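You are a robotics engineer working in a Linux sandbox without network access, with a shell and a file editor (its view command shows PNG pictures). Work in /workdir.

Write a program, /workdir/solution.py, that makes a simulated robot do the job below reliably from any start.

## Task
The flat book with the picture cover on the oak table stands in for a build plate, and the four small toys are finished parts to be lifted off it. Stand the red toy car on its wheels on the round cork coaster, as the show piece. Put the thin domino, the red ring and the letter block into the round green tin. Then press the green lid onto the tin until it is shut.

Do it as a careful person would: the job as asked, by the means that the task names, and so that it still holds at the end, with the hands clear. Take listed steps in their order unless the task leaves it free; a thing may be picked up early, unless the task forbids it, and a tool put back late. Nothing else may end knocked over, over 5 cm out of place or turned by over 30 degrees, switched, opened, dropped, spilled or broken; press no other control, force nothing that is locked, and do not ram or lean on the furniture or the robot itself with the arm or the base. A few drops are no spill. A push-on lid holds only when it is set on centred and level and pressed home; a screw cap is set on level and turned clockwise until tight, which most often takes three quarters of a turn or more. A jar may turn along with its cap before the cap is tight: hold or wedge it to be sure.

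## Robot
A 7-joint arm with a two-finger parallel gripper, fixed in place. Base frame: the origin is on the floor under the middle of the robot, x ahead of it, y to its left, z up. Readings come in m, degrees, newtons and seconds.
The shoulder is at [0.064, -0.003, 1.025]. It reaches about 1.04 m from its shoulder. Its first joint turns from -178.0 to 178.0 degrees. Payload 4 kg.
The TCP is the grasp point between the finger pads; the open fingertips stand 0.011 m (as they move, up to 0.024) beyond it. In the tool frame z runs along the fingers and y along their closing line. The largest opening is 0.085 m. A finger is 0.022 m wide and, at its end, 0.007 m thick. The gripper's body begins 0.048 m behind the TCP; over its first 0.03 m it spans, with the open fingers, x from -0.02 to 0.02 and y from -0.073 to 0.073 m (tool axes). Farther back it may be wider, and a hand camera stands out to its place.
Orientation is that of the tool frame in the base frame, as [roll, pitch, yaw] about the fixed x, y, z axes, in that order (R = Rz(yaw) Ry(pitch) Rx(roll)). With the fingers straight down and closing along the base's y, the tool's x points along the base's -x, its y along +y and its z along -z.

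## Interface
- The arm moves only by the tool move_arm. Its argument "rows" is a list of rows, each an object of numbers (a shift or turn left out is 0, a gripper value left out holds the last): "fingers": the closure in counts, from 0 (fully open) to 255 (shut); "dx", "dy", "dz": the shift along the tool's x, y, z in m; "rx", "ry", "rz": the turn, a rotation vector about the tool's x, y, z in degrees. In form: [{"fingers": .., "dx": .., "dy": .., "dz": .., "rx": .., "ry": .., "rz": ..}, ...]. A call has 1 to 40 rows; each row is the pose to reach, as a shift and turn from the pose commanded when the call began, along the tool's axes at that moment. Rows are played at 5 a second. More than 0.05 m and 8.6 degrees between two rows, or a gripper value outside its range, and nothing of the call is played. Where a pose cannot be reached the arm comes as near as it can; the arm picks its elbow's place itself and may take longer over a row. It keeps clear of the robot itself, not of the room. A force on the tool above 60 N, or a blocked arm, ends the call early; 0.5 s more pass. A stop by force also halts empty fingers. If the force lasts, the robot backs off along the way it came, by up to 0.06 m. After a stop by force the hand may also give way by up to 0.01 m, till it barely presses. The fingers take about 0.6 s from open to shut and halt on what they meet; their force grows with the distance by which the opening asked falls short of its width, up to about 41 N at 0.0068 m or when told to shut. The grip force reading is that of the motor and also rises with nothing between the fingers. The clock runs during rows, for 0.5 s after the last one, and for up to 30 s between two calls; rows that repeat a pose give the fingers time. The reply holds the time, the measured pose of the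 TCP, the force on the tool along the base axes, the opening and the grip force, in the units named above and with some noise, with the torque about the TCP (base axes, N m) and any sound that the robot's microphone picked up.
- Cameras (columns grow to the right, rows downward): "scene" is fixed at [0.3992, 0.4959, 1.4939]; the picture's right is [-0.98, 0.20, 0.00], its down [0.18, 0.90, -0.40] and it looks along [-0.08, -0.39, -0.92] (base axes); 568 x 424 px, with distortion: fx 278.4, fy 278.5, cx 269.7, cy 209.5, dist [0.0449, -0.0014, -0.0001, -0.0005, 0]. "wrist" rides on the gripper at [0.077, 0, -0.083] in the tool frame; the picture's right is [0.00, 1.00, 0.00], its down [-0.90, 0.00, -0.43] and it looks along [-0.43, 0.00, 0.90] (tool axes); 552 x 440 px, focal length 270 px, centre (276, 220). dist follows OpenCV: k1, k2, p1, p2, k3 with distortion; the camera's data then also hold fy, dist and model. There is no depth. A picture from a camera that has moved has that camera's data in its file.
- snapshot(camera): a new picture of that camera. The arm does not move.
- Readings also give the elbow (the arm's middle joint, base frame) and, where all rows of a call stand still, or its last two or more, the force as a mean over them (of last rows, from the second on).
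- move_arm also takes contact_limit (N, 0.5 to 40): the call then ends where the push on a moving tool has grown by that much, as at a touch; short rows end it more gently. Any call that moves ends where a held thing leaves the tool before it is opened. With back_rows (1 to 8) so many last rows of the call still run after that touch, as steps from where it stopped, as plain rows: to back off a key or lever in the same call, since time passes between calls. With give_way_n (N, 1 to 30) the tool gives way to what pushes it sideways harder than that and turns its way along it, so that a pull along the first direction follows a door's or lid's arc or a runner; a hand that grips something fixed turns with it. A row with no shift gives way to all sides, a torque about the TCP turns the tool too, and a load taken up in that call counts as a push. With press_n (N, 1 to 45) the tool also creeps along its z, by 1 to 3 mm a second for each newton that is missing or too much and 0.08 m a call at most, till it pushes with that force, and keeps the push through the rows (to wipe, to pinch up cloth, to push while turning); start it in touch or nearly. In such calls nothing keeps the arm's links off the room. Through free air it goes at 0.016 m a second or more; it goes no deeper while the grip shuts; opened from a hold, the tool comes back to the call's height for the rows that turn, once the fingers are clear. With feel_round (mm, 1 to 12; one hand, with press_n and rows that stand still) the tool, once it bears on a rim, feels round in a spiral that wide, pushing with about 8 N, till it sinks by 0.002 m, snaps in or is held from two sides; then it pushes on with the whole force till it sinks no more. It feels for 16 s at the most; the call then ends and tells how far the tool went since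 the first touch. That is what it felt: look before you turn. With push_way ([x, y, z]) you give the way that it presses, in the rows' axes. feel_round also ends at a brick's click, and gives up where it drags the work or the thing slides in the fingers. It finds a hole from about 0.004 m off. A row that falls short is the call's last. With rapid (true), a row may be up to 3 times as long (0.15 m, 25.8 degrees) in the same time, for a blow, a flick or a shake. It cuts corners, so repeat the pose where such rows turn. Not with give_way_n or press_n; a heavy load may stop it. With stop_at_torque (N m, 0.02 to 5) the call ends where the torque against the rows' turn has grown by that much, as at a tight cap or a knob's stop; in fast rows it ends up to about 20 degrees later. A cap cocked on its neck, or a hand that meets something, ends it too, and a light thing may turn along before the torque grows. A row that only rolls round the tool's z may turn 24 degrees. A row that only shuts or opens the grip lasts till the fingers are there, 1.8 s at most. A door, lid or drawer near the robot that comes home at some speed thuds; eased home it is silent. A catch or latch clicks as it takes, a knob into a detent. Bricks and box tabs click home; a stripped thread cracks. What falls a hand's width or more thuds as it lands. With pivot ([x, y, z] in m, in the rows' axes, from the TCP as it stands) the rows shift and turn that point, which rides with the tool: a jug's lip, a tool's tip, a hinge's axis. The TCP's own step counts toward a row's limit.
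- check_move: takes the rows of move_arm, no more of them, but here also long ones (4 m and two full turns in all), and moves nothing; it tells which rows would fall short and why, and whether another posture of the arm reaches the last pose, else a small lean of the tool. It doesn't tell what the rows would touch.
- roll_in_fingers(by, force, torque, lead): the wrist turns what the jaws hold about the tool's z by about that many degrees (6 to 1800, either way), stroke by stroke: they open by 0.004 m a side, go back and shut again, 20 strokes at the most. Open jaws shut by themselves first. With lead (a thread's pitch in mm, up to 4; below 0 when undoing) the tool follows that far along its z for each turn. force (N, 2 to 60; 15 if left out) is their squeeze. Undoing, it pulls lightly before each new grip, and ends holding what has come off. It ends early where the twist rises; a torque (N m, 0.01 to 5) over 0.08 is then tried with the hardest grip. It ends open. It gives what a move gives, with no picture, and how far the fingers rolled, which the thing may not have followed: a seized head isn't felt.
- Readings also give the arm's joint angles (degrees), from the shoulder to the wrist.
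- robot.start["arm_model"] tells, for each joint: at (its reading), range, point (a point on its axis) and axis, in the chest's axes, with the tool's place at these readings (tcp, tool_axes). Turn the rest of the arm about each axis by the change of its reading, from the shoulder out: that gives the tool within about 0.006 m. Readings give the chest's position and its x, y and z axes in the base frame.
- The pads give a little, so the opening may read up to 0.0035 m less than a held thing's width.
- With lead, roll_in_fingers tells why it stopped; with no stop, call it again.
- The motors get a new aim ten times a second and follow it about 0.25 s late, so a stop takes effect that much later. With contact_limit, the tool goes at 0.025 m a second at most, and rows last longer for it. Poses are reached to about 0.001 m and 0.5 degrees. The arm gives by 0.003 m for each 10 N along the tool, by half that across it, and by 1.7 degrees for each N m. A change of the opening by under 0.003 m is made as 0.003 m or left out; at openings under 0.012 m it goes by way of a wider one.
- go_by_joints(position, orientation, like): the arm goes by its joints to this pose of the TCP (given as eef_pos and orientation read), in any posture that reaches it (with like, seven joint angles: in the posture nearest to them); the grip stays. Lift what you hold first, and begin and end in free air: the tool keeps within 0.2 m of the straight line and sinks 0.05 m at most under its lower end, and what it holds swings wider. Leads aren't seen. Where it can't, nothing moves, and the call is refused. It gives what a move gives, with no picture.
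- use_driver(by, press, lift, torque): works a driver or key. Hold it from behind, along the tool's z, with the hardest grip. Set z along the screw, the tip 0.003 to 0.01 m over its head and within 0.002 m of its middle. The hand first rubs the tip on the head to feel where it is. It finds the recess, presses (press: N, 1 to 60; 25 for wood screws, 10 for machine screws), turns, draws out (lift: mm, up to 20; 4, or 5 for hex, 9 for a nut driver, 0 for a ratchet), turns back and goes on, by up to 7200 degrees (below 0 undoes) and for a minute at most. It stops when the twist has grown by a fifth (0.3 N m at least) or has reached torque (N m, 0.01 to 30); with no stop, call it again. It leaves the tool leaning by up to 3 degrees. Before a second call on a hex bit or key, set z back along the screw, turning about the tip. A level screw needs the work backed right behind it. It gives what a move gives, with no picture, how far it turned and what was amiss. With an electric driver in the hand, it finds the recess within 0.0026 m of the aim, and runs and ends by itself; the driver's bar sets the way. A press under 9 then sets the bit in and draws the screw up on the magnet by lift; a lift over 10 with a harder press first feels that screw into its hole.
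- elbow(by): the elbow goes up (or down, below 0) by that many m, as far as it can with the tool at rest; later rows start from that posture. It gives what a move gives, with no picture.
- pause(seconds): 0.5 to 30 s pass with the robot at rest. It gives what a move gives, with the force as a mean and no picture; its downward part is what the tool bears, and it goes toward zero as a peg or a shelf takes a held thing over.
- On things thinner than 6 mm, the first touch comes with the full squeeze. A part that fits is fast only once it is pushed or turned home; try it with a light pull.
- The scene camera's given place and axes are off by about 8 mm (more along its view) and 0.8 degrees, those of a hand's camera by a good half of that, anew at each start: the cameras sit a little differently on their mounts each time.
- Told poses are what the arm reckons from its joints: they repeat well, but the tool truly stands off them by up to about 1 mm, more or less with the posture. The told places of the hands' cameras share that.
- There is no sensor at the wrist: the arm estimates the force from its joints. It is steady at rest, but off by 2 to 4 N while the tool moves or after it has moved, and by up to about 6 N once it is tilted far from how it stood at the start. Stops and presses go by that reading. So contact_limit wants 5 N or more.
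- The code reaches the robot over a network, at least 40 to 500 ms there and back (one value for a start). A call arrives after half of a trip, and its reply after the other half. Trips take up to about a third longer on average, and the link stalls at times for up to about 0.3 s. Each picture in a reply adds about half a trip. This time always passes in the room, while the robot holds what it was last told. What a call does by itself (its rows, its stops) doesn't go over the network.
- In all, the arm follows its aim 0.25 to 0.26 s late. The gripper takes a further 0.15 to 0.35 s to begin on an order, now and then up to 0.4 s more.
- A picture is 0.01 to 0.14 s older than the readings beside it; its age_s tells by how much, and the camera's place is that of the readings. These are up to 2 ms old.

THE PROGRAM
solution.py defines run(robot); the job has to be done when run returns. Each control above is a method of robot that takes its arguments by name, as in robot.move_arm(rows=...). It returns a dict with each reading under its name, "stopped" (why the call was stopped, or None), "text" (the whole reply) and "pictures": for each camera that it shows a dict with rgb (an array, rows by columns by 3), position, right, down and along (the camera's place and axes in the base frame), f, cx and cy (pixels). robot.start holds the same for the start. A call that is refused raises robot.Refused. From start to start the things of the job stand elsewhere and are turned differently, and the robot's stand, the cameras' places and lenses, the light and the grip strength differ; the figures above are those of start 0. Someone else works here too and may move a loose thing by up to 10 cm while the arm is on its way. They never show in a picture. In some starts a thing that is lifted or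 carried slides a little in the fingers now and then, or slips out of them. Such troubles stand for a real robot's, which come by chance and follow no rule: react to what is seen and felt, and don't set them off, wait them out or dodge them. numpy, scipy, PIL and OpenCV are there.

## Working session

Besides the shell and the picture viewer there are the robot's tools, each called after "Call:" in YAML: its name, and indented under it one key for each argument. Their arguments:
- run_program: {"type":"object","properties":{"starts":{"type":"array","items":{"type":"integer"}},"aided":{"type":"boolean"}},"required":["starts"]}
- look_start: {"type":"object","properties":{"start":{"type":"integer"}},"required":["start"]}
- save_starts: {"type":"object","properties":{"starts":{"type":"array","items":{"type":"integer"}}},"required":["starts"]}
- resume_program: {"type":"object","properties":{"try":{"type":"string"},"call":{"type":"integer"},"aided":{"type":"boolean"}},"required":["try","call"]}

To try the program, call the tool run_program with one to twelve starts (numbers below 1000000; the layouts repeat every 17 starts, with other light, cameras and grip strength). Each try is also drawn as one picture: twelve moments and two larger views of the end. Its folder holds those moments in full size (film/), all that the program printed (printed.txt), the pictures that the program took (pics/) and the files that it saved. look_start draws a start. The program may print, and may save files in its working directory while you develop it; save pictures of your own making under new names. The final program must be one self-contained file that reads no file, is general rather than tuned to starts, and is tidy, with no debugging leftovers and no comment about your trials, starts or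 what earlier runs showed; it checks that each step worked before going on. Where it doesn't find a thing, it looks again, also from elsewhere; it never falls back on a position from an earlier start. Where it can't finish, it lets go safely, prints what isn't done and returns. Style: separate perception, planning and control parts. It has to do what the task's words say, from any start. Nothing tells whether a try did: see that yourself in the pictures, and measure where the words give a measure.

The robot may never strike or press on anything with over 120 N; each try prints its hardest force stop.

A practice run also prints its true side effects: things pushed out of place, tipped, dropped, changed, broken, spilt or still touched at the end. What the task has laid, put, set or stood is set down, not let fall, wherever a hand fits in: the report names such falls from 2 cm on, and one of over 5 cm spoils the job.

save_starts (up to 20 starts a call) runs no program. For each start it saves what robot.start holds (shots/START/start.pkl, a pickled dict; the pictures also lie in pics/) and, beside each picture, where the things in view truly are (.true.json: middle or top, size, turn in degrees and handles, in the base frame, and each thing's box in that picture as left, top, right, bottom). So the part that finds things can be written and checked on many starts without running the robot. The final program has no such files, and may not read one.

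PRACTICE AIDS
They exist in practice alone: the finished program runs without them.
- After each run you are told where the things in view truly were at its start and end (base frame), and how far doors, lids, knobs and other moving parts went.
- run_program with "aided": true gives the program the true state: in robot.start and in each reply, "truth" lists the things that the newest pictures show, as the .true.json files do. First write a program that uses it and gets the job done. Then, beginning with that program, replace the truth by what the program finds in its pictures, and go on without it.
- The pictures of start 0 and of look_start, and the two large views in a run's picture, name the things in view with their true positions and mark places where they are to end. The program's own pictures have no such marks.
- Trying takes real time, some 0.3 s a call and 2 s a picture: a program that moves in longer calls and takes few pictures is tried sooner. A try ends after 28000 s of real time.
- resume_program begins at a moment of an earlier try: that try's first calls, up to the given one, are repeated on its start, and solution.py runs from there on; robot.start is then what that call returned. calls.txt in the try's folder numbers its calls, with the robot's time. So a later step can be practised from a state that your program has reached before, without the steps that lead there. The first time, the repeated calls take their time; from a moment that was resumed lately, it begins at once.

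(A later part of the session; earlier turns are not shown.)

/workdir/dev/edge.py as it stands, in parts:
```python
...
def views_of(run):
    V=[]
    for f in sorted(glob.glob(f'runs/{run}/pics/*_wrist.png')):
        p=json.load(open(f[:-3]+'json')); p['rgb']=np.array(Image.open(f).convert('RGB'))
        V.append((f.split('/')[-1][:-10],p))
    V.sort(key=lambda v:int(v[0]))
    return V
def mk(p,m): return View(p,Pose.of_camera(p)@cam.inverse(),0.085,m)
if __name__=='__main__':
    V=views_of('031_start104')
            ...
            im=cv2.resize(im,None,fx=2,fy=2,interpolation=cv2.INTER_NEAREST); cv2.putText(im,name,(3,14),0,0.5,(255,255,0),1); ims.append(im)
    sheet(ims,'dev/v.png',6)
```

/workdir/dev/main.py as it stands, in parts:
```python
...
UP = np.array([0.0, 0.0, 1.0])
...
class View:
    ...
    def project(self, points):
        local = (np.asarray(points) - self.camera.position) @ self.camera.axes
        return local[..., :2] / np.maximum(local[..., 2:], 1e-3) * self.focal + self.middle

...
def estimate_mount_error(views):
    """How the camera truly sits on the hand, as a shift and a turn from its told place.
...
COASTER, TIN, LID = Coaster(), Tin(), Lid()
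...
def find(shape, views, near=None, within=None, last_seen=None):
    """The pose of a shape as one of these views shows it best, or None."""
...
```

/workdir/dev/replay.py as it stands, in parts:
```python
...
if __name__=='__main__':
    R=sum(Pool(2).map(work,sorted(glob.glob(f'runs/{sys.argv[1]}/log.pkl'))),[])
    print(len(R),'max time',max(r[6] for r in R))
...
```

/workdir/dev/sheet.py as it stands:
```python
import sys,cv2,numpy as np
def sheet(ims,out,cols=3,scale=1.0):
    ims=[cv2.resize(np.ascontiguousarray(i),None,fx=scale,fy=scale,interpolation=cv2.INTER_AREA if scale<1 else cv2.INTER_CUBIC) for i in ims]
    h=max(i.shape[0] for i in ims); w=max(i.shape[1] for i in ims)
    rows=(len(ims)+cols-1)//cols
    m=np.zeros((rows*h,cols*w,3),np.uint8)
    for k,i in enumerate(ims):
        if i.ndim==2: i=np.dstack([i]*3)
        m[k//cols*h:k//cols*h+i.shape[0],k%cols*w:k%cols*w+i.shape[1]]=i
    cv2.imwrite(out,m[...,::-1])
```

Call:
run_program:
  starts: [146,141,142,143,144,145,147,148,149,150,151,152]

```text
start 146: the program ran to its end; ended at 325 s after 163 calls; force stops 0; side effects: none; picture: runs/036_start146/film.png
truly, at the start (base frame, m): toy car middle [0.38, 0.225, 0.811], turned 90.0 degrees; coaster middle [0.461, 0.71, 0.763], turned 156.0 degrees; red ring middle [0.475, 0.31, 0.786], turned 90.0 degrees; games tin middle [0.434, 0.025, 0.802], turned 1.0 degrees; letter block middle [0.475, 0.19, 0.792], turned 90.0 degrees; domino middle [0.38, 0.335, 0.779], turned 90.0 degrees; front axle of the toy car middle [0.38, 0.261, 0.791], turned to -0.0 degrees (shut 0.0, open 360.0); rear axle of the toy car middle [0.38, 0.189, 0.791], turned to -0.0 degrees (shut 0.0, open 360.0)
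truly, at the end (base frame, m): toy car middle [0.46, 0.71, 0.802], turned 74.0 degrees; coaster middle [0.461, 0.71, 0.763], turned 156.0 degrees; games tin middle [0.434, 0.025, 0.802], turned 1.0 degrees; lid middle [0.434, 0.025, 0.848], turned 88.0 degrees; book middle [0.43, 0.26, 0.767], turned 90.0 degrees; teaspoon middle [0.64, -0.14, 0.767], turned 170.0 degrees
truly, parts that move: front axle of the toy car turns from 0 (shut) to 360 (open) degrees: -0 at the start, -5.2 to 0.4 on the way, -5.2 at the end; rear axle of the toy car turns from 0 (shut) to 360 (open) degrees: -0 at the start, -12.4 to 0.4 on the way, -12.1 at the end; remote power key slides from 0 (shut) to 2 (open) mm: -0 at the start, -0 to -0 on the way, -0 at the end; remote louder key slides from 0 (shut) to 2 (open) mm: -0 at the start, -0 to -0 on the way, -0 at the end; remote channel key slides from 0 (shut) to 2 (open) mm: -0 at the start, -0 to -0 on the way, -0 at the end; table lamp switch slides from 0 (shut) to 2 (open) mm: -0 at the start, -0 to -0 on the way, -0 at the end; remote mute key slides from 0 (shut) to 2 (open) mm: -0 at the start, -0 to -0 on the way, -0 at the end; remote quieter key slides from 0 (shut) to 2 (open) mm: -0 at the start, -0 to -0 on the way, -0 at the end
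Setback: the thing has shifted in the fingers.
Done: the car stands on the coaster, and the toys are in the shut tin.

start 141: the program ran to its end; ended at 265 s after 147 calls; force stops 0; side effects: none; picture: runs/036_start141/film.png
truly, at the start (base frame, m): toy car middle [0.48, 0.225, 0.811], turned 90.0 degrees; coaster middle [0.72, 0.473, 0.763], turned -113.0 degrees; red ring middle [0.575, 0.31, 0.786], turned 90.0 degrees; games tin middle [0.497, -0.116, 0.802], turned -125.0 degrees; letter block middle [0.575, 0.19, 0.792], turned 90.0 degrees; domino middle [0.48, 0.335, 0.779], turned 90.0 degrees; rear axle of the toy car middle [0.48, 0.189, 0.791], turned to -0.0 degrees (shut 0.0, open 360.0); front axle of the toy car middle [0.48, 0.261, 0.791], turned to -0.0 degrees (shut 0.0, open 360.0)
truly, at the end (base frame, m): toy car middle [0.717, 0.47, 0.802], turned 51.0 degrees; coaster middle [0.72, 0.473, 0.763], turned -113.0 degrees; games tin middle [0.497, -0.116, 0.802], turned -125.0 degrees; book middle [0.53, 0.26, 0.767], turned 90.0 degrees; lid middle [0.497, -0.116, 0.848], turned 70.0 degrees
truly, parts that move: rear axle of the toy car turns from 0 (shut) to 360 (open) degrees: -0 at the start, -9 to 0.8 on the way, -9 at the end; front axle of the toy car turns from 0 (shut) to 360 (open) degrees: -0 at the start, -9.1 to 0.8 on the way, -9.1 at the end; remote power key slides from 0 (shut) to 2 (open) mm: -0 at the start, -0 to -0 on the way, -0 at the end; right table drawer slides from 0 (shut) to 330 (open) mm: 0 at the start, 0 to 0 on the way, 0 at the end; left table drawer slides from 0 (shut) to 330 (open) mm: 0 at the start, 0 to 0 on the way, 0 at the end; remote louder key slides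 from 0 (shut) to 2 (open) mm: -0 at the start, -0 to -0 on the way, -0 at the end; remote quieter key slides from 0 (shut) to 2 (open) mm: -0 at the start, -0 to -0 on the way, -0 at the end; remote channel key slides from 0 (shut) to 2 (open) mm: -0 at the start, -0 to -0 on the way, -0 at the end
Done: the car stands on the coaster, and the toys are in the shut tin.

start 142: the program ran to its end; ended at 348 s after 148 calls; force stops 0; side effects: none; picture: runs/036_start142/film.png
truly, at the start (base frame, m): toy car middle [0.38, 0.275, 0.811], turned 90.0 degrees; coaster middle [0.332, 0.639, 0.763], turned -112.0 degrees; red ring middle [0.475, 0.36, 0.786], turned 90.0 degrees; games tin middle [0.362, -0.132, 0.802], turned -102.0 degrees; letter block middle [0.475, 0.24, 0.792], turned 90.0 degrees; domino middle [0.38, 0.385, 0.779], turned 90.0 degrees; rear axle of the toy car middle [0.38, 0.239, 0.791], turned to -0.0 degrees (shut 0.0, open 360.0); teaspoon middle [0.64, -0.09, 0.767], turned 170.0 degrees; lid middle [0.67, 0.11, 0.777], turned 90.0 degrees; front axle of the toy car middle [0.38, 0.311, 0.791], turned to -0.0 degrees (shut 0.0, open 360.0); mug middle [0.65, -0.21, 0.807], turned -120.0 degrees; book middle [0.43, 0.31, 0.767], turned 90.0 degrees; right table drawer middle [0.46, -0.05, 0.65], slid to 0.0 (shut 0.0, open 0.33)
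truly, at the end (base frame, m): toy car middle [0.331, 0.641, 0.802], turned 106.0 degrees; coaster middle [0.332, 0.639, 0.763], turned -112.0 degrees; games tin middle [0.363, -0.132, 0.802], turned -102.0 degrees; book middle [0.43, 0.31, 0.767], turned 90.0 degrees; teaspoon middle [0.64, -0.09, 0.767], turned 170.0 degrees; lid middle [0.363, -0.132, 0.848], turned 56.0 degrees; tumbler middle [0.87, 0.07, 0.806], turned -90.0 degrees
truly, parts that move: rear axle of the toy car turns from 0 (shut) to 360 (open) degrees: -0 at the start, -0.4 to 5.5 on the way, 5.5 at the end; front axle of the toy car turns from 0 (shut) to 360 (open) degrees: -0 at the start, -0 to 11.6 on the way, 11.6 at the end; right table drawer slides from 0 (shut) to 330 (open) mm: 0 at the start, 0 to 0 on the way, 0 at the end; kettle lid turns from 0 (shut) to 82 (open) degrees: -0 at the start, -0 to -0 on the way, -0 at the end; kettle switch turns from 0 (shut) to 14 (open) degrees: 0 at the start, 0 to 0 on the way, 0 at the end; remote power key slides from 0 (shut) to 2 (open) mm: -0 at the start, -0 to -0 on the way, -0 at the end; left table drawer slides from 0 (shut) to 330 (open) mm: 0 at the start, 0 to 0 on the way, 0 at the end
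Done: the car stands on the coaster, and the toys are in the shut tin.

start 143: the program ran to its end; ended at 282 s after 144 calls; force stops 0; side effects: none; picture: runs/036_start143/film.png
truly, at the start (base frame, m): toy car middle [0.38, 0.225, 0.811], turned 90.0 degrees; coaster middle [0.328, 0.5, 0.763], turned -119.0 degrees; red ring middle [0.475, 0.31, 0.786], turned 90.0 degrees; games tin middle [0.438, -0.19, 0.802], turned -170.0 degrees; letter block middle [0.475, 0.19, 0.792], turned 90.0 degrees; domino middle [0.38, 0.335, 0.779], turned 90.0 degrees; rear axle of the toy car middle [0.38, 0.189, 0.791], turned to -0.0 degrees (shut 0.0, open 360.0)
truly, at the end (base frame, m): toy car middle [0.329, 0.499, 0.802], turned 107.0 degrees; coaster middle [0.328, 0.5, 0.763], turned -119.0 degrees; games tin middle [0.438, -0.191, 0.802], turned -170.0 degrees; book middle [0.43, 0.26, 0.767], turned 90.0 degrees; lid middle [0.438, -0.191, 0.848], turned 58.0 degrees; teaspoon middle [0.64, -0.14, 0.767], turned 170.0 degrees
truly, parts that move: rear axle of the toy car turns from 0 (shut) to 360 (open) degrees: -0 at the start, -1.2 to 0.4 on the way, -1.2 at the end; kettle lid turns from 0 (shut) to 82 (open) degrees: -0 at the start, -0 to -0 on the way, -0 at the end; front axle of the toy car turns from 0 (shut) to 360 (open) degrees: -0 at the start, -1 to 0.7 on the way, -1 at the end; remote power key slides from 0 (shut) to 2 (open) mm: -0 at the start, -0 to -0 on the way, -0 at the end; remote louder key slides from 0 (shut) to 2 (open) mm: -0 at the start, -0 to -0 on the way, -0 at the end; remote channel key slides from 0 (shut) to 2 (open) mm: -0 at the start, -0 to -0 on the way, -0 at the end; remote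 quieter key slides from 0 (shut) to 2 (open) mm: -0 at the start, -0 to -0 on the way, -0 at the end; right table drawer slides from 0 (shut) to 330 (open) mm: 0 at the start, 0 to 0 on the way, 0 at the end
Done: the car stands on the coaster, and the toys are in the shut tin.

start 144: the program ran to its end; ended at 305 s after 141 calls; force stops 0; side effects: none; picture: runs/036_start144/film.png
truly, at the start (base frame, m): toy car middle [0.43, 0.225, 0.811], turned 90.0 degrees; coaster middle [0.535, 0.717, 0.763], turned -177.0 degrees; red ring middle [0.525, 0.31, 0.786], turned 90.0 degrees; games tin middle [0.447, -0.143, 0.802], turned -18.0 degrees; letter block middle [0.525, 0.19, 0.792], turned 90.0 degrees; domino middle [0.43, 0.335, 0.779], turned 90.0 degrees; front axle of the toy car middle [0.43, 0.261, 0.791], turned to -0.0 degrees (shut 0.0, open 360.0); rear axle of the toy car middle [0.43, 0.189, 0.791], turned to -0.0 degrees (shut 0.0, open 360.0); book middle [0.48, 0.26, 0.767], turned 90.0 degrees
truly, at the end (base frame, m): toy car middle [0.534, 0.716, 0.802], turned 62.0 degrees; coaster middle [0.535, 0.717, 0.763], turned -177.0 degrees; games tin middle [0.448, -0.143, 0.802], turned -18.0 degrees; book middle [0.48, 0.26, 0.767], turned 90.0 degrees; lid middle [0.448, -0.143, 0.848], turned 65.0 degrees; teaspoon middle [0.69, -0.14, 0.767], turned 170.0 degrees
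truly, parts that move: front axle of the toy car turns from 0 (shut) to 360 (open) degrees: -0 at the start, -0 to 1.1 on the way, 0.7 at the end; rear axle of the toy car turns from 0 (shut) to 360 (open) degrees: -0 at the start, -2.3 to 0.8 on the way, -2.3 at the end; remote power key slides from 0 (shut) to 2 (open) mm: -0 at the start, -0 to -0 on the way, -0 at the end; right table drawer slides from 0 (shut) to 330 (open) mm: 0 at the start, 0 to 0 on the way, 0 at the end; remote louder key slides from 0 (shut) to 2 (open) mm: -0 at the start, -0 to -0 on the way, -0 at the end; remote channel key slides from 0 (shut) to 2 (open) mm: -0 at the start, -0 to -0 on the way, -0 at the end; remote mute key slides from 0 (shut) to 2 (open) mm: -0 at the start, -0 to -0 on the way, -0 at the end; remote quieter key slides from 0 (shut) to 2 (open) mm: -0 at the start, -0 to -0 on the way, -0 at the end
Done: the car stands on the coaster, and the toys are in the shut tin.

start 145: the program ran to its end; ended at 313 s after 146 calls; force stops 0; side effects: none; picture: runs/036_start145/film.png
truly, at the start (base frame, m): toy car middle [0.43, 0.225, 0.811], turned 90.0 degrees; coaster middle [0.549, 0.539, 0.763], turned -168.0 degrees; red ring middle [0.525, 0.31, 0.786], turned 90.0 degrees; games tin middle [0.424, -0.117, 0.802], turned -120.0 degrees; letter block middle [0.525, 0.19, 0.792], turned 90.0 degrees; domino middle [0.43, 0.335, 0.779], turned 90.0 degrees; front axle of the toy car middle [0.43, 0.261, 0.791], turned to -0.0 degrees (shut 0.0, open 360.0); rear axle of the toy car middle [0.43, 0.189, 0.791], turned to -0.0 degrees (shut 0.0, open 360.0); book middle [0.48, 0.26, 0.767], turned 90.0 degrees
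truly, at the end (base frame, m): toy car middle [0.549, 0.538, 0.802], turned 79.0 degrees; coaster middle [0.549, 0.539, 0.763], turned -168.0 degrees; games tin middle [0.424, -0.117, 0.802], turned -120.0 degrees; book middle [0.48, 0.26, 0.767], turned 90.0 degrees; lid middle [0.424, -0.117, 0.848], turned 67.0 degrees; teaspoon middle [0.69, -0.14, 0.767], turned 170.0 degrees
truly, parts that move: front axle of the toy car turns from 0 (shut) to 360 (open) degrees: -0 at the start, -0.2 to 0.4 on the way, -0.2 at the end; rear axle of the toy car turns from 0 (shut) to 360 (open) degrees: -0 at the start, -0.5 to 1.2 on the way, -0.5 at the end; remote power key slides from 0 (shut) to 2 (open) mm: -0 at the start, -0 to -0 on the way, -0 at the end; remote louder key slides from 0 (shut) to 2 (open) mm: -0 at the start, -0 to -0 on the way, -0 at the end; right table drawer slides from 0 (shut) to 330 (open) mm: 0 at the start, 0 to 0 on the way, 0 at the end; remote quieter key slides from 0 (shut) to 2 (open) mm: -0 at the start, -0 to -0 on the way, -0 at the end; remote channel key slides from 0 (shut) to 2 (open) mm: -0 at the start, -0 to -0 on the way, -0 at the end; left table drawer slides from 0 (shut) to 330 (open) mm: 0 at the start, 0 to 0 on the way, 0 at the end
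Done: the car stands on the coaster, and the toys are in the shut tin.

start 147: the program ran to its end; ended at 265 s after 143 calls; force stops 0; side effects: none; picture: runs/036_start147/film.png
truly, at the start (base frame, m): toy car middle [0.48, 0.225, 0.811], turned 90.0 degrees; coaster middle [0.507, 0.603, 0.763], turned -169.0 degrees; red ring middle [0.575, 0.31, 0.786], turned 90.0 degrees; games tin middle [0.493, -0.058, 0.802], turned -155.0 degrees; letter block middle [0.575, 0.19, 0.792], turned 90.0 degrees; domino middle [0.48, 0.335, 0.779], turned 90.0 degrees; rear axle of the toy car middle [0.48, 0.189, 0.791], turned to -0.0 degrees (shut 0.0, open 360.0); front axle of the toy car middle [0.48, 0.261, 0.791], turned to -0.0 degrees (shut 0.0, open 360.0); book middle [0.53, 0.26, 0.767], turned 90.0 degrees
truly, at the end (base frame, m): toy car middle [0.508, 0.604, 0.802], turned 85.0 degrees; coaster middle [0.507, 0.603, 0.763], turned -169.0 degrees; games tin middle [0.493, -0.058, 0.802], turned -155.0 degrees; lid middle [0.493, -0.058, 0.848], turned 78.0 degrees; book middle [0.53, 0.26, 0.767], turned 90.0 degrees
truly, parts that move: rear axle of the toy car turns from 0 (shut) to 360 (open) degrees: -0 at the start, -0 to 9.7 on the way, 9.7 at the end; front axle of the toy car turns from 0 (shut) to 360 (open) degrees: -0 at the start, -0 to 7.7 on the way, 7.7 at the end; remote power key slides from 0 (shut) to 2 (open) mm: -0 at the start, -0 to -0 on the way, -0 at the end; right table drawer slides from 0 (shut) to 330 (open) mm: 0 at the start, 0 to 0 on the way, 0 at the end; left table drawer slides from 0 (shut) to 330 (open) mm: 0 at the start, 0 to 0 on the way, 0 at the end; remote louder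 key slides from 0 (shut) to 2 (open) mm: -0 at the start, -0 to -0 on the way, -0 at the end; remote channel key slides from 0 (shut) to 2 (open) mm: -0 at the start, -0 to -0 on the way, -0 at the end; remote quieter key slides from 0 (shut) to 2 (open) mm: -0 at the start, -0 to -0 on the way, -0 at the end
Done: the car stands on the coaster, and the toys are in the shut tin.

start 148: the program ran to its end; ended at 307 s after 160 calls; force stops 0; side effects: none; picture: runs/036_start148/film.png
truly, at the start (base frame, m): toy car middle [0.48, 0.275, 0.811], turned 90.0 degrees; coaster middle [0.433, 0.513, 0.763], turned -41.0 degrees; red ring middle [0.575, 0.36, 0.786], turned 90.0 degrees; games tin middle [0.505, -0.072, 0.802], turned -53.0 degrees; letter block middle [0.575, 0.24, 0.792], turned 90.0 degrees; domino middle [0.48, 0.385, 0.779], turned 90.0 degrees; mug middle [0.75, -0.21, 0.807], turned -120.0 degrees; teaspoon middle [0.74, -0.09, 0.767], turned 170.0 degrees
truly, at the end (base frame, m): toy car middle [0.433, 0.513, 0.802], turned 99.0 degrees; coaster middle [0.433, 0.513, 0.763], turned -41.0 degrees; games tin middle [0.506, -0.072, 0.802], turned -53.0 degrees; lid middle [0.506, -0.072, 0.848], turned 72.0 degrees; book middle [0.53, 0.31, 0.767], turned 90.0 degrees; teaspoon middle [0.74, -0.09, 0.767], turned 170.0 degrees
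truly, parts that move: rear axle of the toy car turns from 0 (shut) to 360 (open) degrees: -0 at the start, -0 to 0.8 on the way, 0.8 at the end; front axle of the toy car turns from 0 (shut) to 360 (open) degrees: -0 at the start, -0 to 1.3 on the way, 1.3 at the end; right table drawer slides from 0 (shut) to 330 (open) mm: 0 at the start, 0 to 0 on the way, 0 at the end; left table drawer slides from 0 (shut) to 330 (open) mm: 0 at the start, 0 to 0 on the way, 0 at the end
Setback: the thing slipped out of the fingers.
Done: the car stands on the coaster, and the toys are in the shut tin.

start 149: the program ran to its end; ended at 284 s after 156 calls; force stops 0; side effects: none; picture: runs/036_start149/film.png
truly, at the start (base frame, m): toy car middle [0.38, 0.225, 0.811], turned 90.0 degrees; coaster middle [0.455, 0.659, 0.763], turned 29.0 degrees; red ring middle [0.475, 0.31, 0.786], turned 90.0 degrees; games tin middle [0.453, 0.018, 0.802], turned 2.0 degrees; letter block middle [0.475, 0.19, 0.792], turned 90.0 degrees; domino middle [0.38, 0.335, 0.779], turned 90.0 degrees; front axle of the toy car middle [0.38, 0.261, 0.791], turned to -0.0 degrees (shut 0.0, open 360.0); rear axle of the toy car middle [0.38, 0.189, 0.791], turned to -0.0 degrees (shut 0.0, open 360.0); book middle [0.43, 0.26, 0.767], turned 90.0 degrees
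truly, at the end (base frame, m): toy car middle [0.454, 0.662, 0.802], turned 79.0 degrees; coaster middle [0.455, 0.659, 0.763], turned 29.0 degrees; games tin middle [0.454, 0.019, 0.802], turned 2.0 degrees; lid middle [0.454, 0.019, 0.848], turned 87.0 degrees; book middle [0.43, 0.26, 0.767], turned 90.0 degrees; teaspoon middle [0.64, -0.14, 0.767], turned 170.0 degrees
truly, parts that move: front axle of the toy car turns from 0 (shut) to 360 (open) degrees: -0 at the start, -0 to 8.6 on the way, 8.6 at the end; rear axle of the toy car turns from 0 (shut) to 360 (open) degrees: -0 at the start, -0 to 9.5 on the way, 9.5 at the end; remote power key slides from 0 (shut) to 2 (open) mm: -0 at the start, -0 to -0 on the way, -0 at the end; remote louder key slides from 0 (shut) to 2 (open) mm: -0 at the start, -0 to -0 on the way, -0 at the end; remote channel key slides from 0 (shut) to 2 (open) mm: -0 at the start, -0 to -0 on the way, -0 at the end; right table drawer slides from 0 (shut) to 330 (open) mm: 0 at the start, 0 to 0 on the way, 0 at the end; left table drawer slides from 0 (shut) to 330 (open) mm: 0 at the start, 0 to 0 on the way, 0 at the end; remote mute key slides from 0 (shut) to 2 (open) mm: -0 at the start, -0 to -0 on the way, -0 at the end
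Done: the car stands on the coaster, and the toys are in the shut tin.

start 150: the program ran to its end; ended at 280 s after 145 calls; force stops 0; side effects: none; picture: runs/036_start150/film.png
truly, at the start (base frame, m): toy car middle [0.48, 0.225, 0.811], turned 90.0 degrees; coaster middle [0.562, 0.661, 0.763], turned -102.0 degrees; red ring middle [0.575, 0.31, 0.786], turned 90.0 degrees; games tin middle [0.471, -0.077, 0.802], turned 20.0 degrees; letter block middle [0.575, 0.19, 0.792], turned 90.0 degrees; domino middle [0.48, 0.335, 0.779], turned 90.0 degrees; teaspoon middle [0.74, -0.14, 0.767], turned 170.0 degrees
truly, at the end (base frame, m): toy car middle [0.56, 0.658, 0.802], turned 63.0 degrees; coaster middle [0.562, 0.661, 0.763], turned -102.0 degrees; games tin middle [0.472, -0.077, 0.802], turned 20.0 degrees; lid middle [0.472, -0.077, 0.848], turned 76.0 degrees; book middle [0.53, 0.26, 0.767], turned 90.0 degrees
truly, parts that move: rear axle of the toy car turns from 0 (shut) to 360 (open) degrees: -0 at the start, -8.9 to 0.3 on the way, -8.9 at the end; front axle of the toy car turns from 0 (shut) to 360 (open) degrees: -0 at the start, -10 to 0.4 on the way, -10 at the end; remote power key slides from 0 (shut) to 2 (open) mm: -0 at the start, -0 to -0 on the way, -0 at the end; remote louder key slides from 0 (shut) to 2 (open) mm: -0 at the start, -0 to -0 on the way, -0 at the end; right table drawer slides from 0 (shut) to 330 (open) mm: 0 at the start, 0 to 0 on the way, 0 at the end; left table drawer slides from 0 (shut) to 330 (open) mm: 0 at the start, 0 to 0 on the way, 0 at the end; remote channel key slides from 0 (shut) to 2 (open) mm: -0 at the start, -0 to -0 on the way, -0 at the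 end; remote quieter key slides from 0 (shut) to 2 (open) mm: -0 at the start, -0 to -0 on the way, -0 at the end
Done: the car stands on the coaster, and the toys are in the shut tin.

start 151: the program ran to its end; ended at 259 s after 147 calls; force stops 0; side effects: none; picture: runs/036_start151/film.png
truly, at the start (base frame, m): toy car middle [0.43, 0.275, 0.811], turned 90.0 degrees; coaster middle [0.499, 0.69, 0.763], turned 121.0 degrees; red ring middle [0.525, 0.36, 0.786], turned 90.0 degrees; games tin middle [0.427, -0.013, 0.802], turned 4.0 degrees; letter block middle [0.525, 0.24, 0.792], turned 90.0 degrees; domino middle [0.43, 0.385, 0.779], turned 90.0 degrees; front axle of the toy car middle [0.43, 0.311, 0.791], turned to -0.0 degrees (shut 0.0, open 360.0); rear axle of the toy car middle [0.43, 0.239, 0.791], turned to -0.0 degrees (shut 0.0, open 360.0); book middle [0.48, 0.31, 0.767], turned 90.0 degrees
truly, at the end (base frame, m): toy car middle [0.499, 0.689, 0.802], turned 71.0 degrees; coaster middle [0.499, 0.69, 0.763], turned 121.0 degrees; games tin middle [0.427, -0.013, 0.802], turned 4.0 degrees; lid middle [0.427, -0.013, 0.848], turned 79.0 degrees; book middle [0.48, 0.31, 0.767], turned 90.0 degrees; teaspoon middle [0.69, -0.09, 0.767], turned 170.0 degrees
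truly, parts that move: front axle of the toy car turns from 0 (shut) to 360 (open) degrees: -0 at the start, -1.2 to 0.7 on the way, 0.1 at the end; rear axle of the toy car turns from 0 (shut) to 360 (open) degrees: -0 at the start, -0.7 to 1.7 on the way, 1.2 at the end; kettle lid turns from 0 (shut) to 82 (open) degrees: -0 at the start, -0 to -0 on the way, -0 at the end; remote power key slides from 0 (shut) to 2 (open) mm: -0 at the start, -0 to -0 on the way, -0 at the end; right table drawer slides from 0 (shut) to 330 (open) mm: 0 at the start, 0 to 0 on the way, 0 at the end; left table drawer slides from 0 (shut) to 330 (open) mm: 0 at the start, 0 to 0 on the way, 0 at the end; remote louder key slides from 0 (shut) to 2 (open) mm: -0 at the start, -0 to -0 on the way, -0 at the end; remote channel key slides from 0 (shut) to 2 (open) mm: -0 at the start, -0 to -0 on the way, -0 at the end
Done: the car stands on the coaster, and the toys are in the shut tin.

start 152: the program ran to its end; ended at 280 s after 147 calls; force stops 0; side effects: none; picture: runs/036_start152/film.png
truly, at the start (base frame, m): toy car middle [0.48, 0.275, 0.811], turned 90.0 degrees; coaster middle [0.714, 0.499, 0.763], turned -142.0 degrees; red ring middle [0.575, 0.36, 0.786], turned 90.0 degrees; games tin middle [0.482, -0.152, 0.802], turned -1.0 degrees; letter block middle [0.575, 0.24, 0.792], turned 90.0 degrees; domino middle [0.48, 0.385, 0.779], turned 90.0 degrees; rear axle of the toy car middle [0.48, 0.239, 0.791], turned to -0.0 degrees (shut 0.0, open 360.0); front axle of the toy car middle [0.48, 0.311, 0.791], turned to -0.0 degrees (shut 0.0, open 360.0); book middle [0.53, 0.31, 0.767], turned 90.0 degrees; teaspoon middle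 [0.74, -0.09, 0.767], turned 170.0 degrees; lid middle [0.77, 0.11, 0.777], turned 90.0 degrees
truly, at the end (base frame, m): toy car middle [0.714, 0.498, 0.802], turned 48.0 degrees; coaster middle [0.714, 0.499, 0.763], turned -142.0 degrees; games tin middle [0.483, -0.152, 0.802], turned -1.0 degrees; book middle [0.53, 0.31, 0.767], turned 90.0 degrees; lid middle [0.483, -0.152, 0.848], turned 61.0 degrees; teaspoon middle [0.74, -0.09, 0.767], turned 170.0 degrees
truly, parts that move: rear axle of the toy car turns from 0 (shut) to 360 (open) degrees: -0 at the start, -0 to 1 on the way, 1 at the end; front axle of the toy car turns from 0 (shut) to 360 (open) degrees: -0 at the start, -0 to 0.8 on the way, 0.8 at the end; right table drawer slides from 0 (shut) to 330 (open) mm: 0 at the start, 0 to 0 on the way, 0 at the end; left table drawer slides from 0 (shut) to 330 (open) mm: 0 at the start, 0 to 0 on the way, 0 at the end; remote power key slides from 0 (shut) to 2 (open) mm: -0 at the start, -0 to -0 on the way, -0 at the end; remote louder key slides from 0 (shut) to 2 (open) mm: -0 at the start, -0 to -0 on the way, -0 at the end; remote quieter key slides from 0 (shut) to 2 (open) mm: -0 at the start, -0 to -0 on the way, -0 at the end; remote channel key slides from 0 (shut) to 2 (open) mm: -0 at the start, -0 to -0 on the way, -0 at the end
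Done: the car stands on the coaster, and the toys are in the shut tin.
```

```bash
cd /workdir && cat > dev/intin.py <<'E'
from load import *
from edge import views_of,mk
from multiprocessing import Pool
def work(d):
    V=views_of(d[5:]); m,_=estimate_mount_error([mk(p,np.zeros(6)) for _,p in V[1:7]])
    for name,p in V[::-1]:
        v=mk(p,m)
        if not 1.03<v.camera.position[2]<1.08: continue
        t=find(TIN,[v])
        if t is not None and np.linalg.norm(v.project([t.position+0.085*UP])[0]-v.middle)<50:
            im=v.rgb[70:370,126:426].copy(); cv2.putText(im,f'{d[9:]} {name}/{V[-1][0]}',(4,14),0,0.5,(255,255,0),1); return im
    return np.zeros((300,300,3),np.uint8)
if __name__=='__main__':
    sheet(Pool(2).map(work,sorted(glob.glob(f'runs/{sys.argv[1]}'))),'dev/v.png',4)
E
OMP_NUM_THREADS=1 python dev/intin.py '036_*'
```

```text
(no output)
```

View /workdir/dev/v.png

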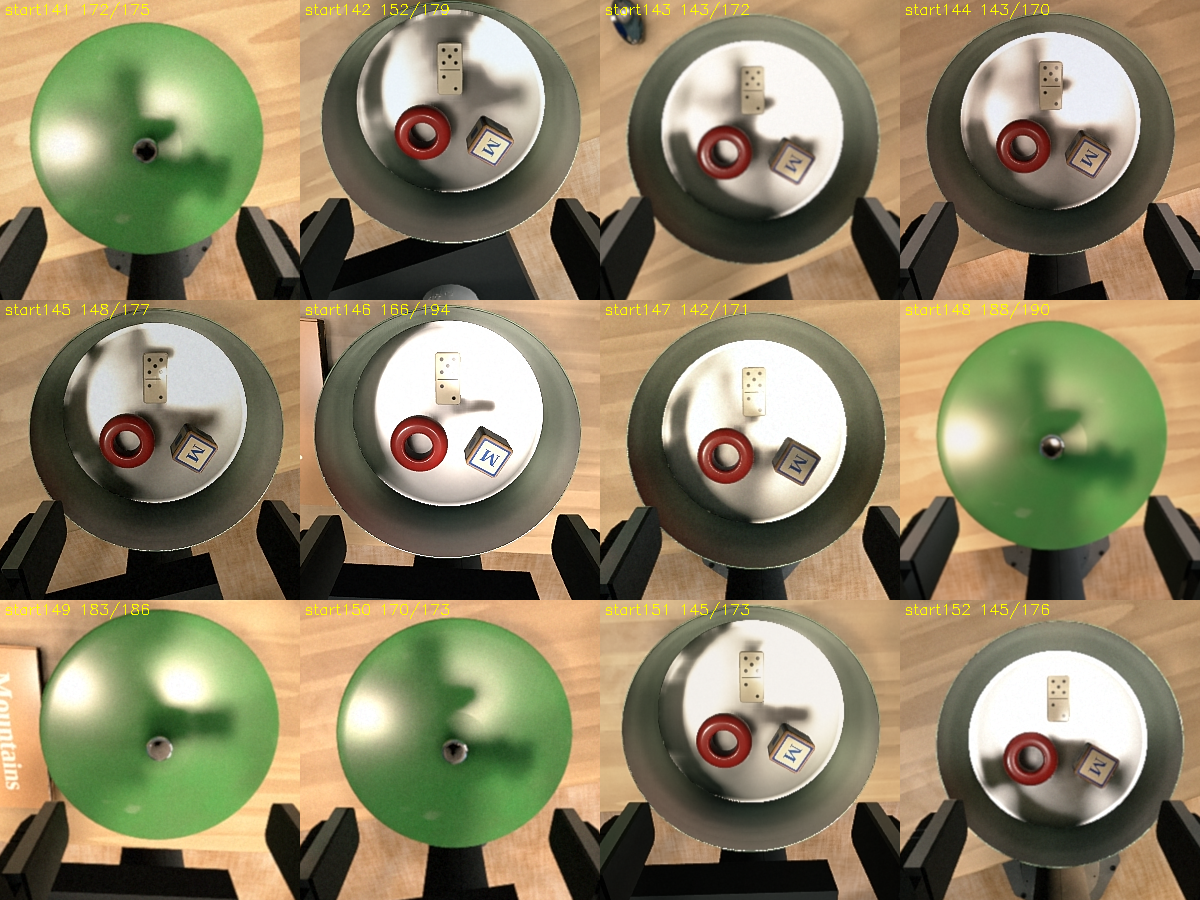

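```bash
cd /workdir && sed -i 's/for name,p in V\[::-1\]:/for name,p in V[-5::-1]:/' dev/intin.py && OMP_NUM_THREADS=1 python dev/intin.py '036_*' && cp dev/v.png dev/v1.png && cat runs/036_start146/calls.txt | sed -n 1,400p | awk 'NR>0' | cut -c1-170 | grep -n -i "left\|stopp" | head; ls runs/036_start148; grep -n -i "left the tool" runs/036_start148/calls.txt | cut -c1-250
```

```text
calls.txt
film
film.png
pics
printed.txt
solution.py
```

View /workdir/dev/v.png

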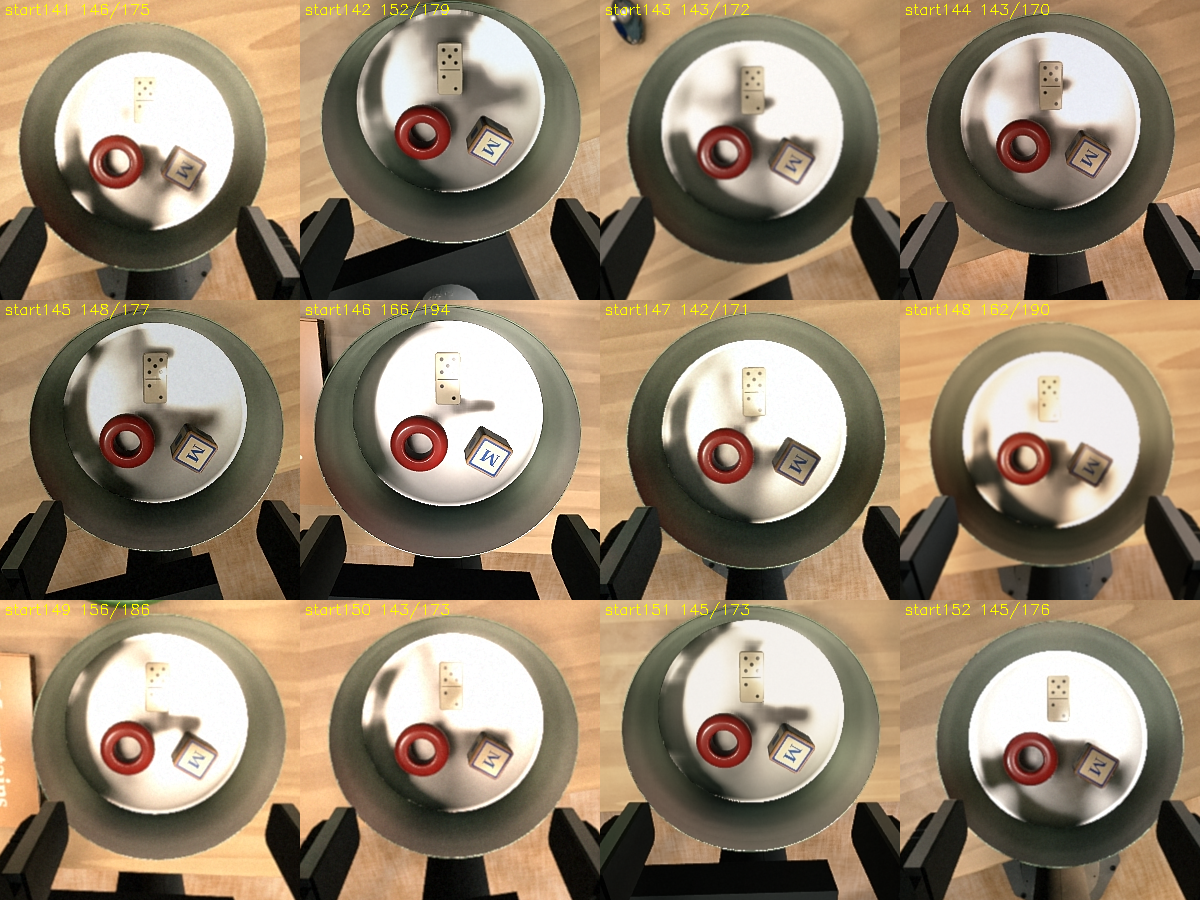

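View /workdir/runs/036_start148/film.png

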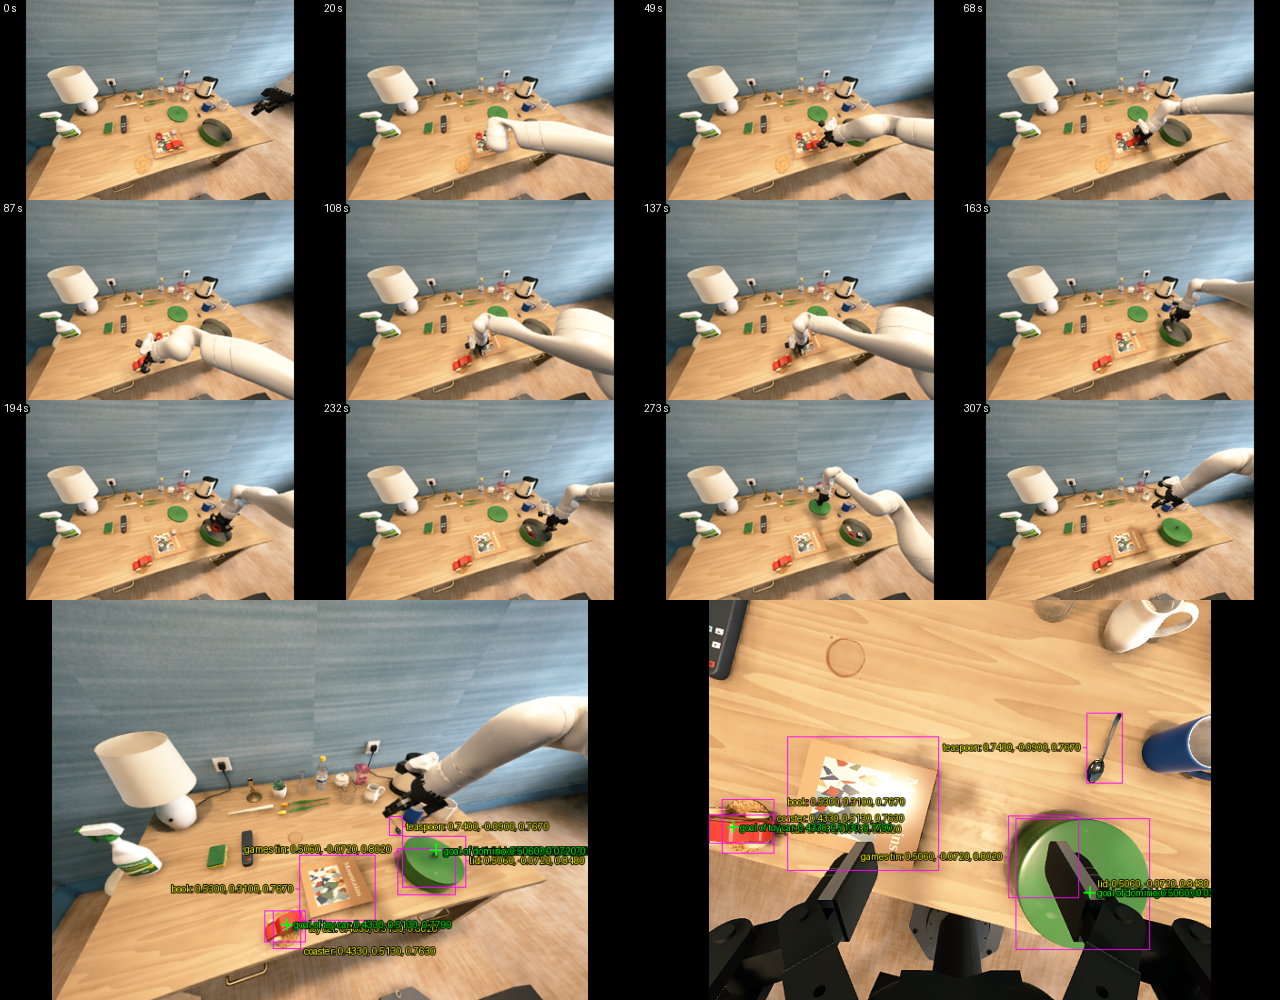

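```bash
cd /workdir && for s in 146 148; do echo == $s; head -3 runs/036_start$s/calls.txt | cut -c1-200; grep -n "255" runs/036_start$s/calls.txt | cut -c1-160 | head -12; done; cat dev/pics.py
```

```text
== 146
1 6.3 s go_by_joints
2 6.6 s snapshot
3 9.4 s move_arm
128:128 255.8 s move_arm
== 148
1 8.3 s go_by_joints
2 8.5 s snapshot
3 11.2 s move_arm
from load import *
# usage: pics.py run:i,j,k ... ; draws the poses that were found
ims=[]; cols=3
for a in sys.argv[1:]:
    if a.isdigit(): cols=int(a); continue
    run,idx=a.split(':'); L=load_log(run)
    for i in map(int,idx.split(',')):
        l=L[i]; v=view_of(l,l['mount']); im=v.rgb.copy()
        for n,near,w,p in l.get('finds',[]):
            if p: draw(v,[s for s in NAMES.values() if s.name==n][0],Pose(*p),im)
        cv2.putText(im,f"{run[-10:]}:{i} {l['tag'][-34:]}",(5,16),0,0.5,(255,255,0),1); ims.append(im)
sheet(ims,'dev/v.png',cols)
```

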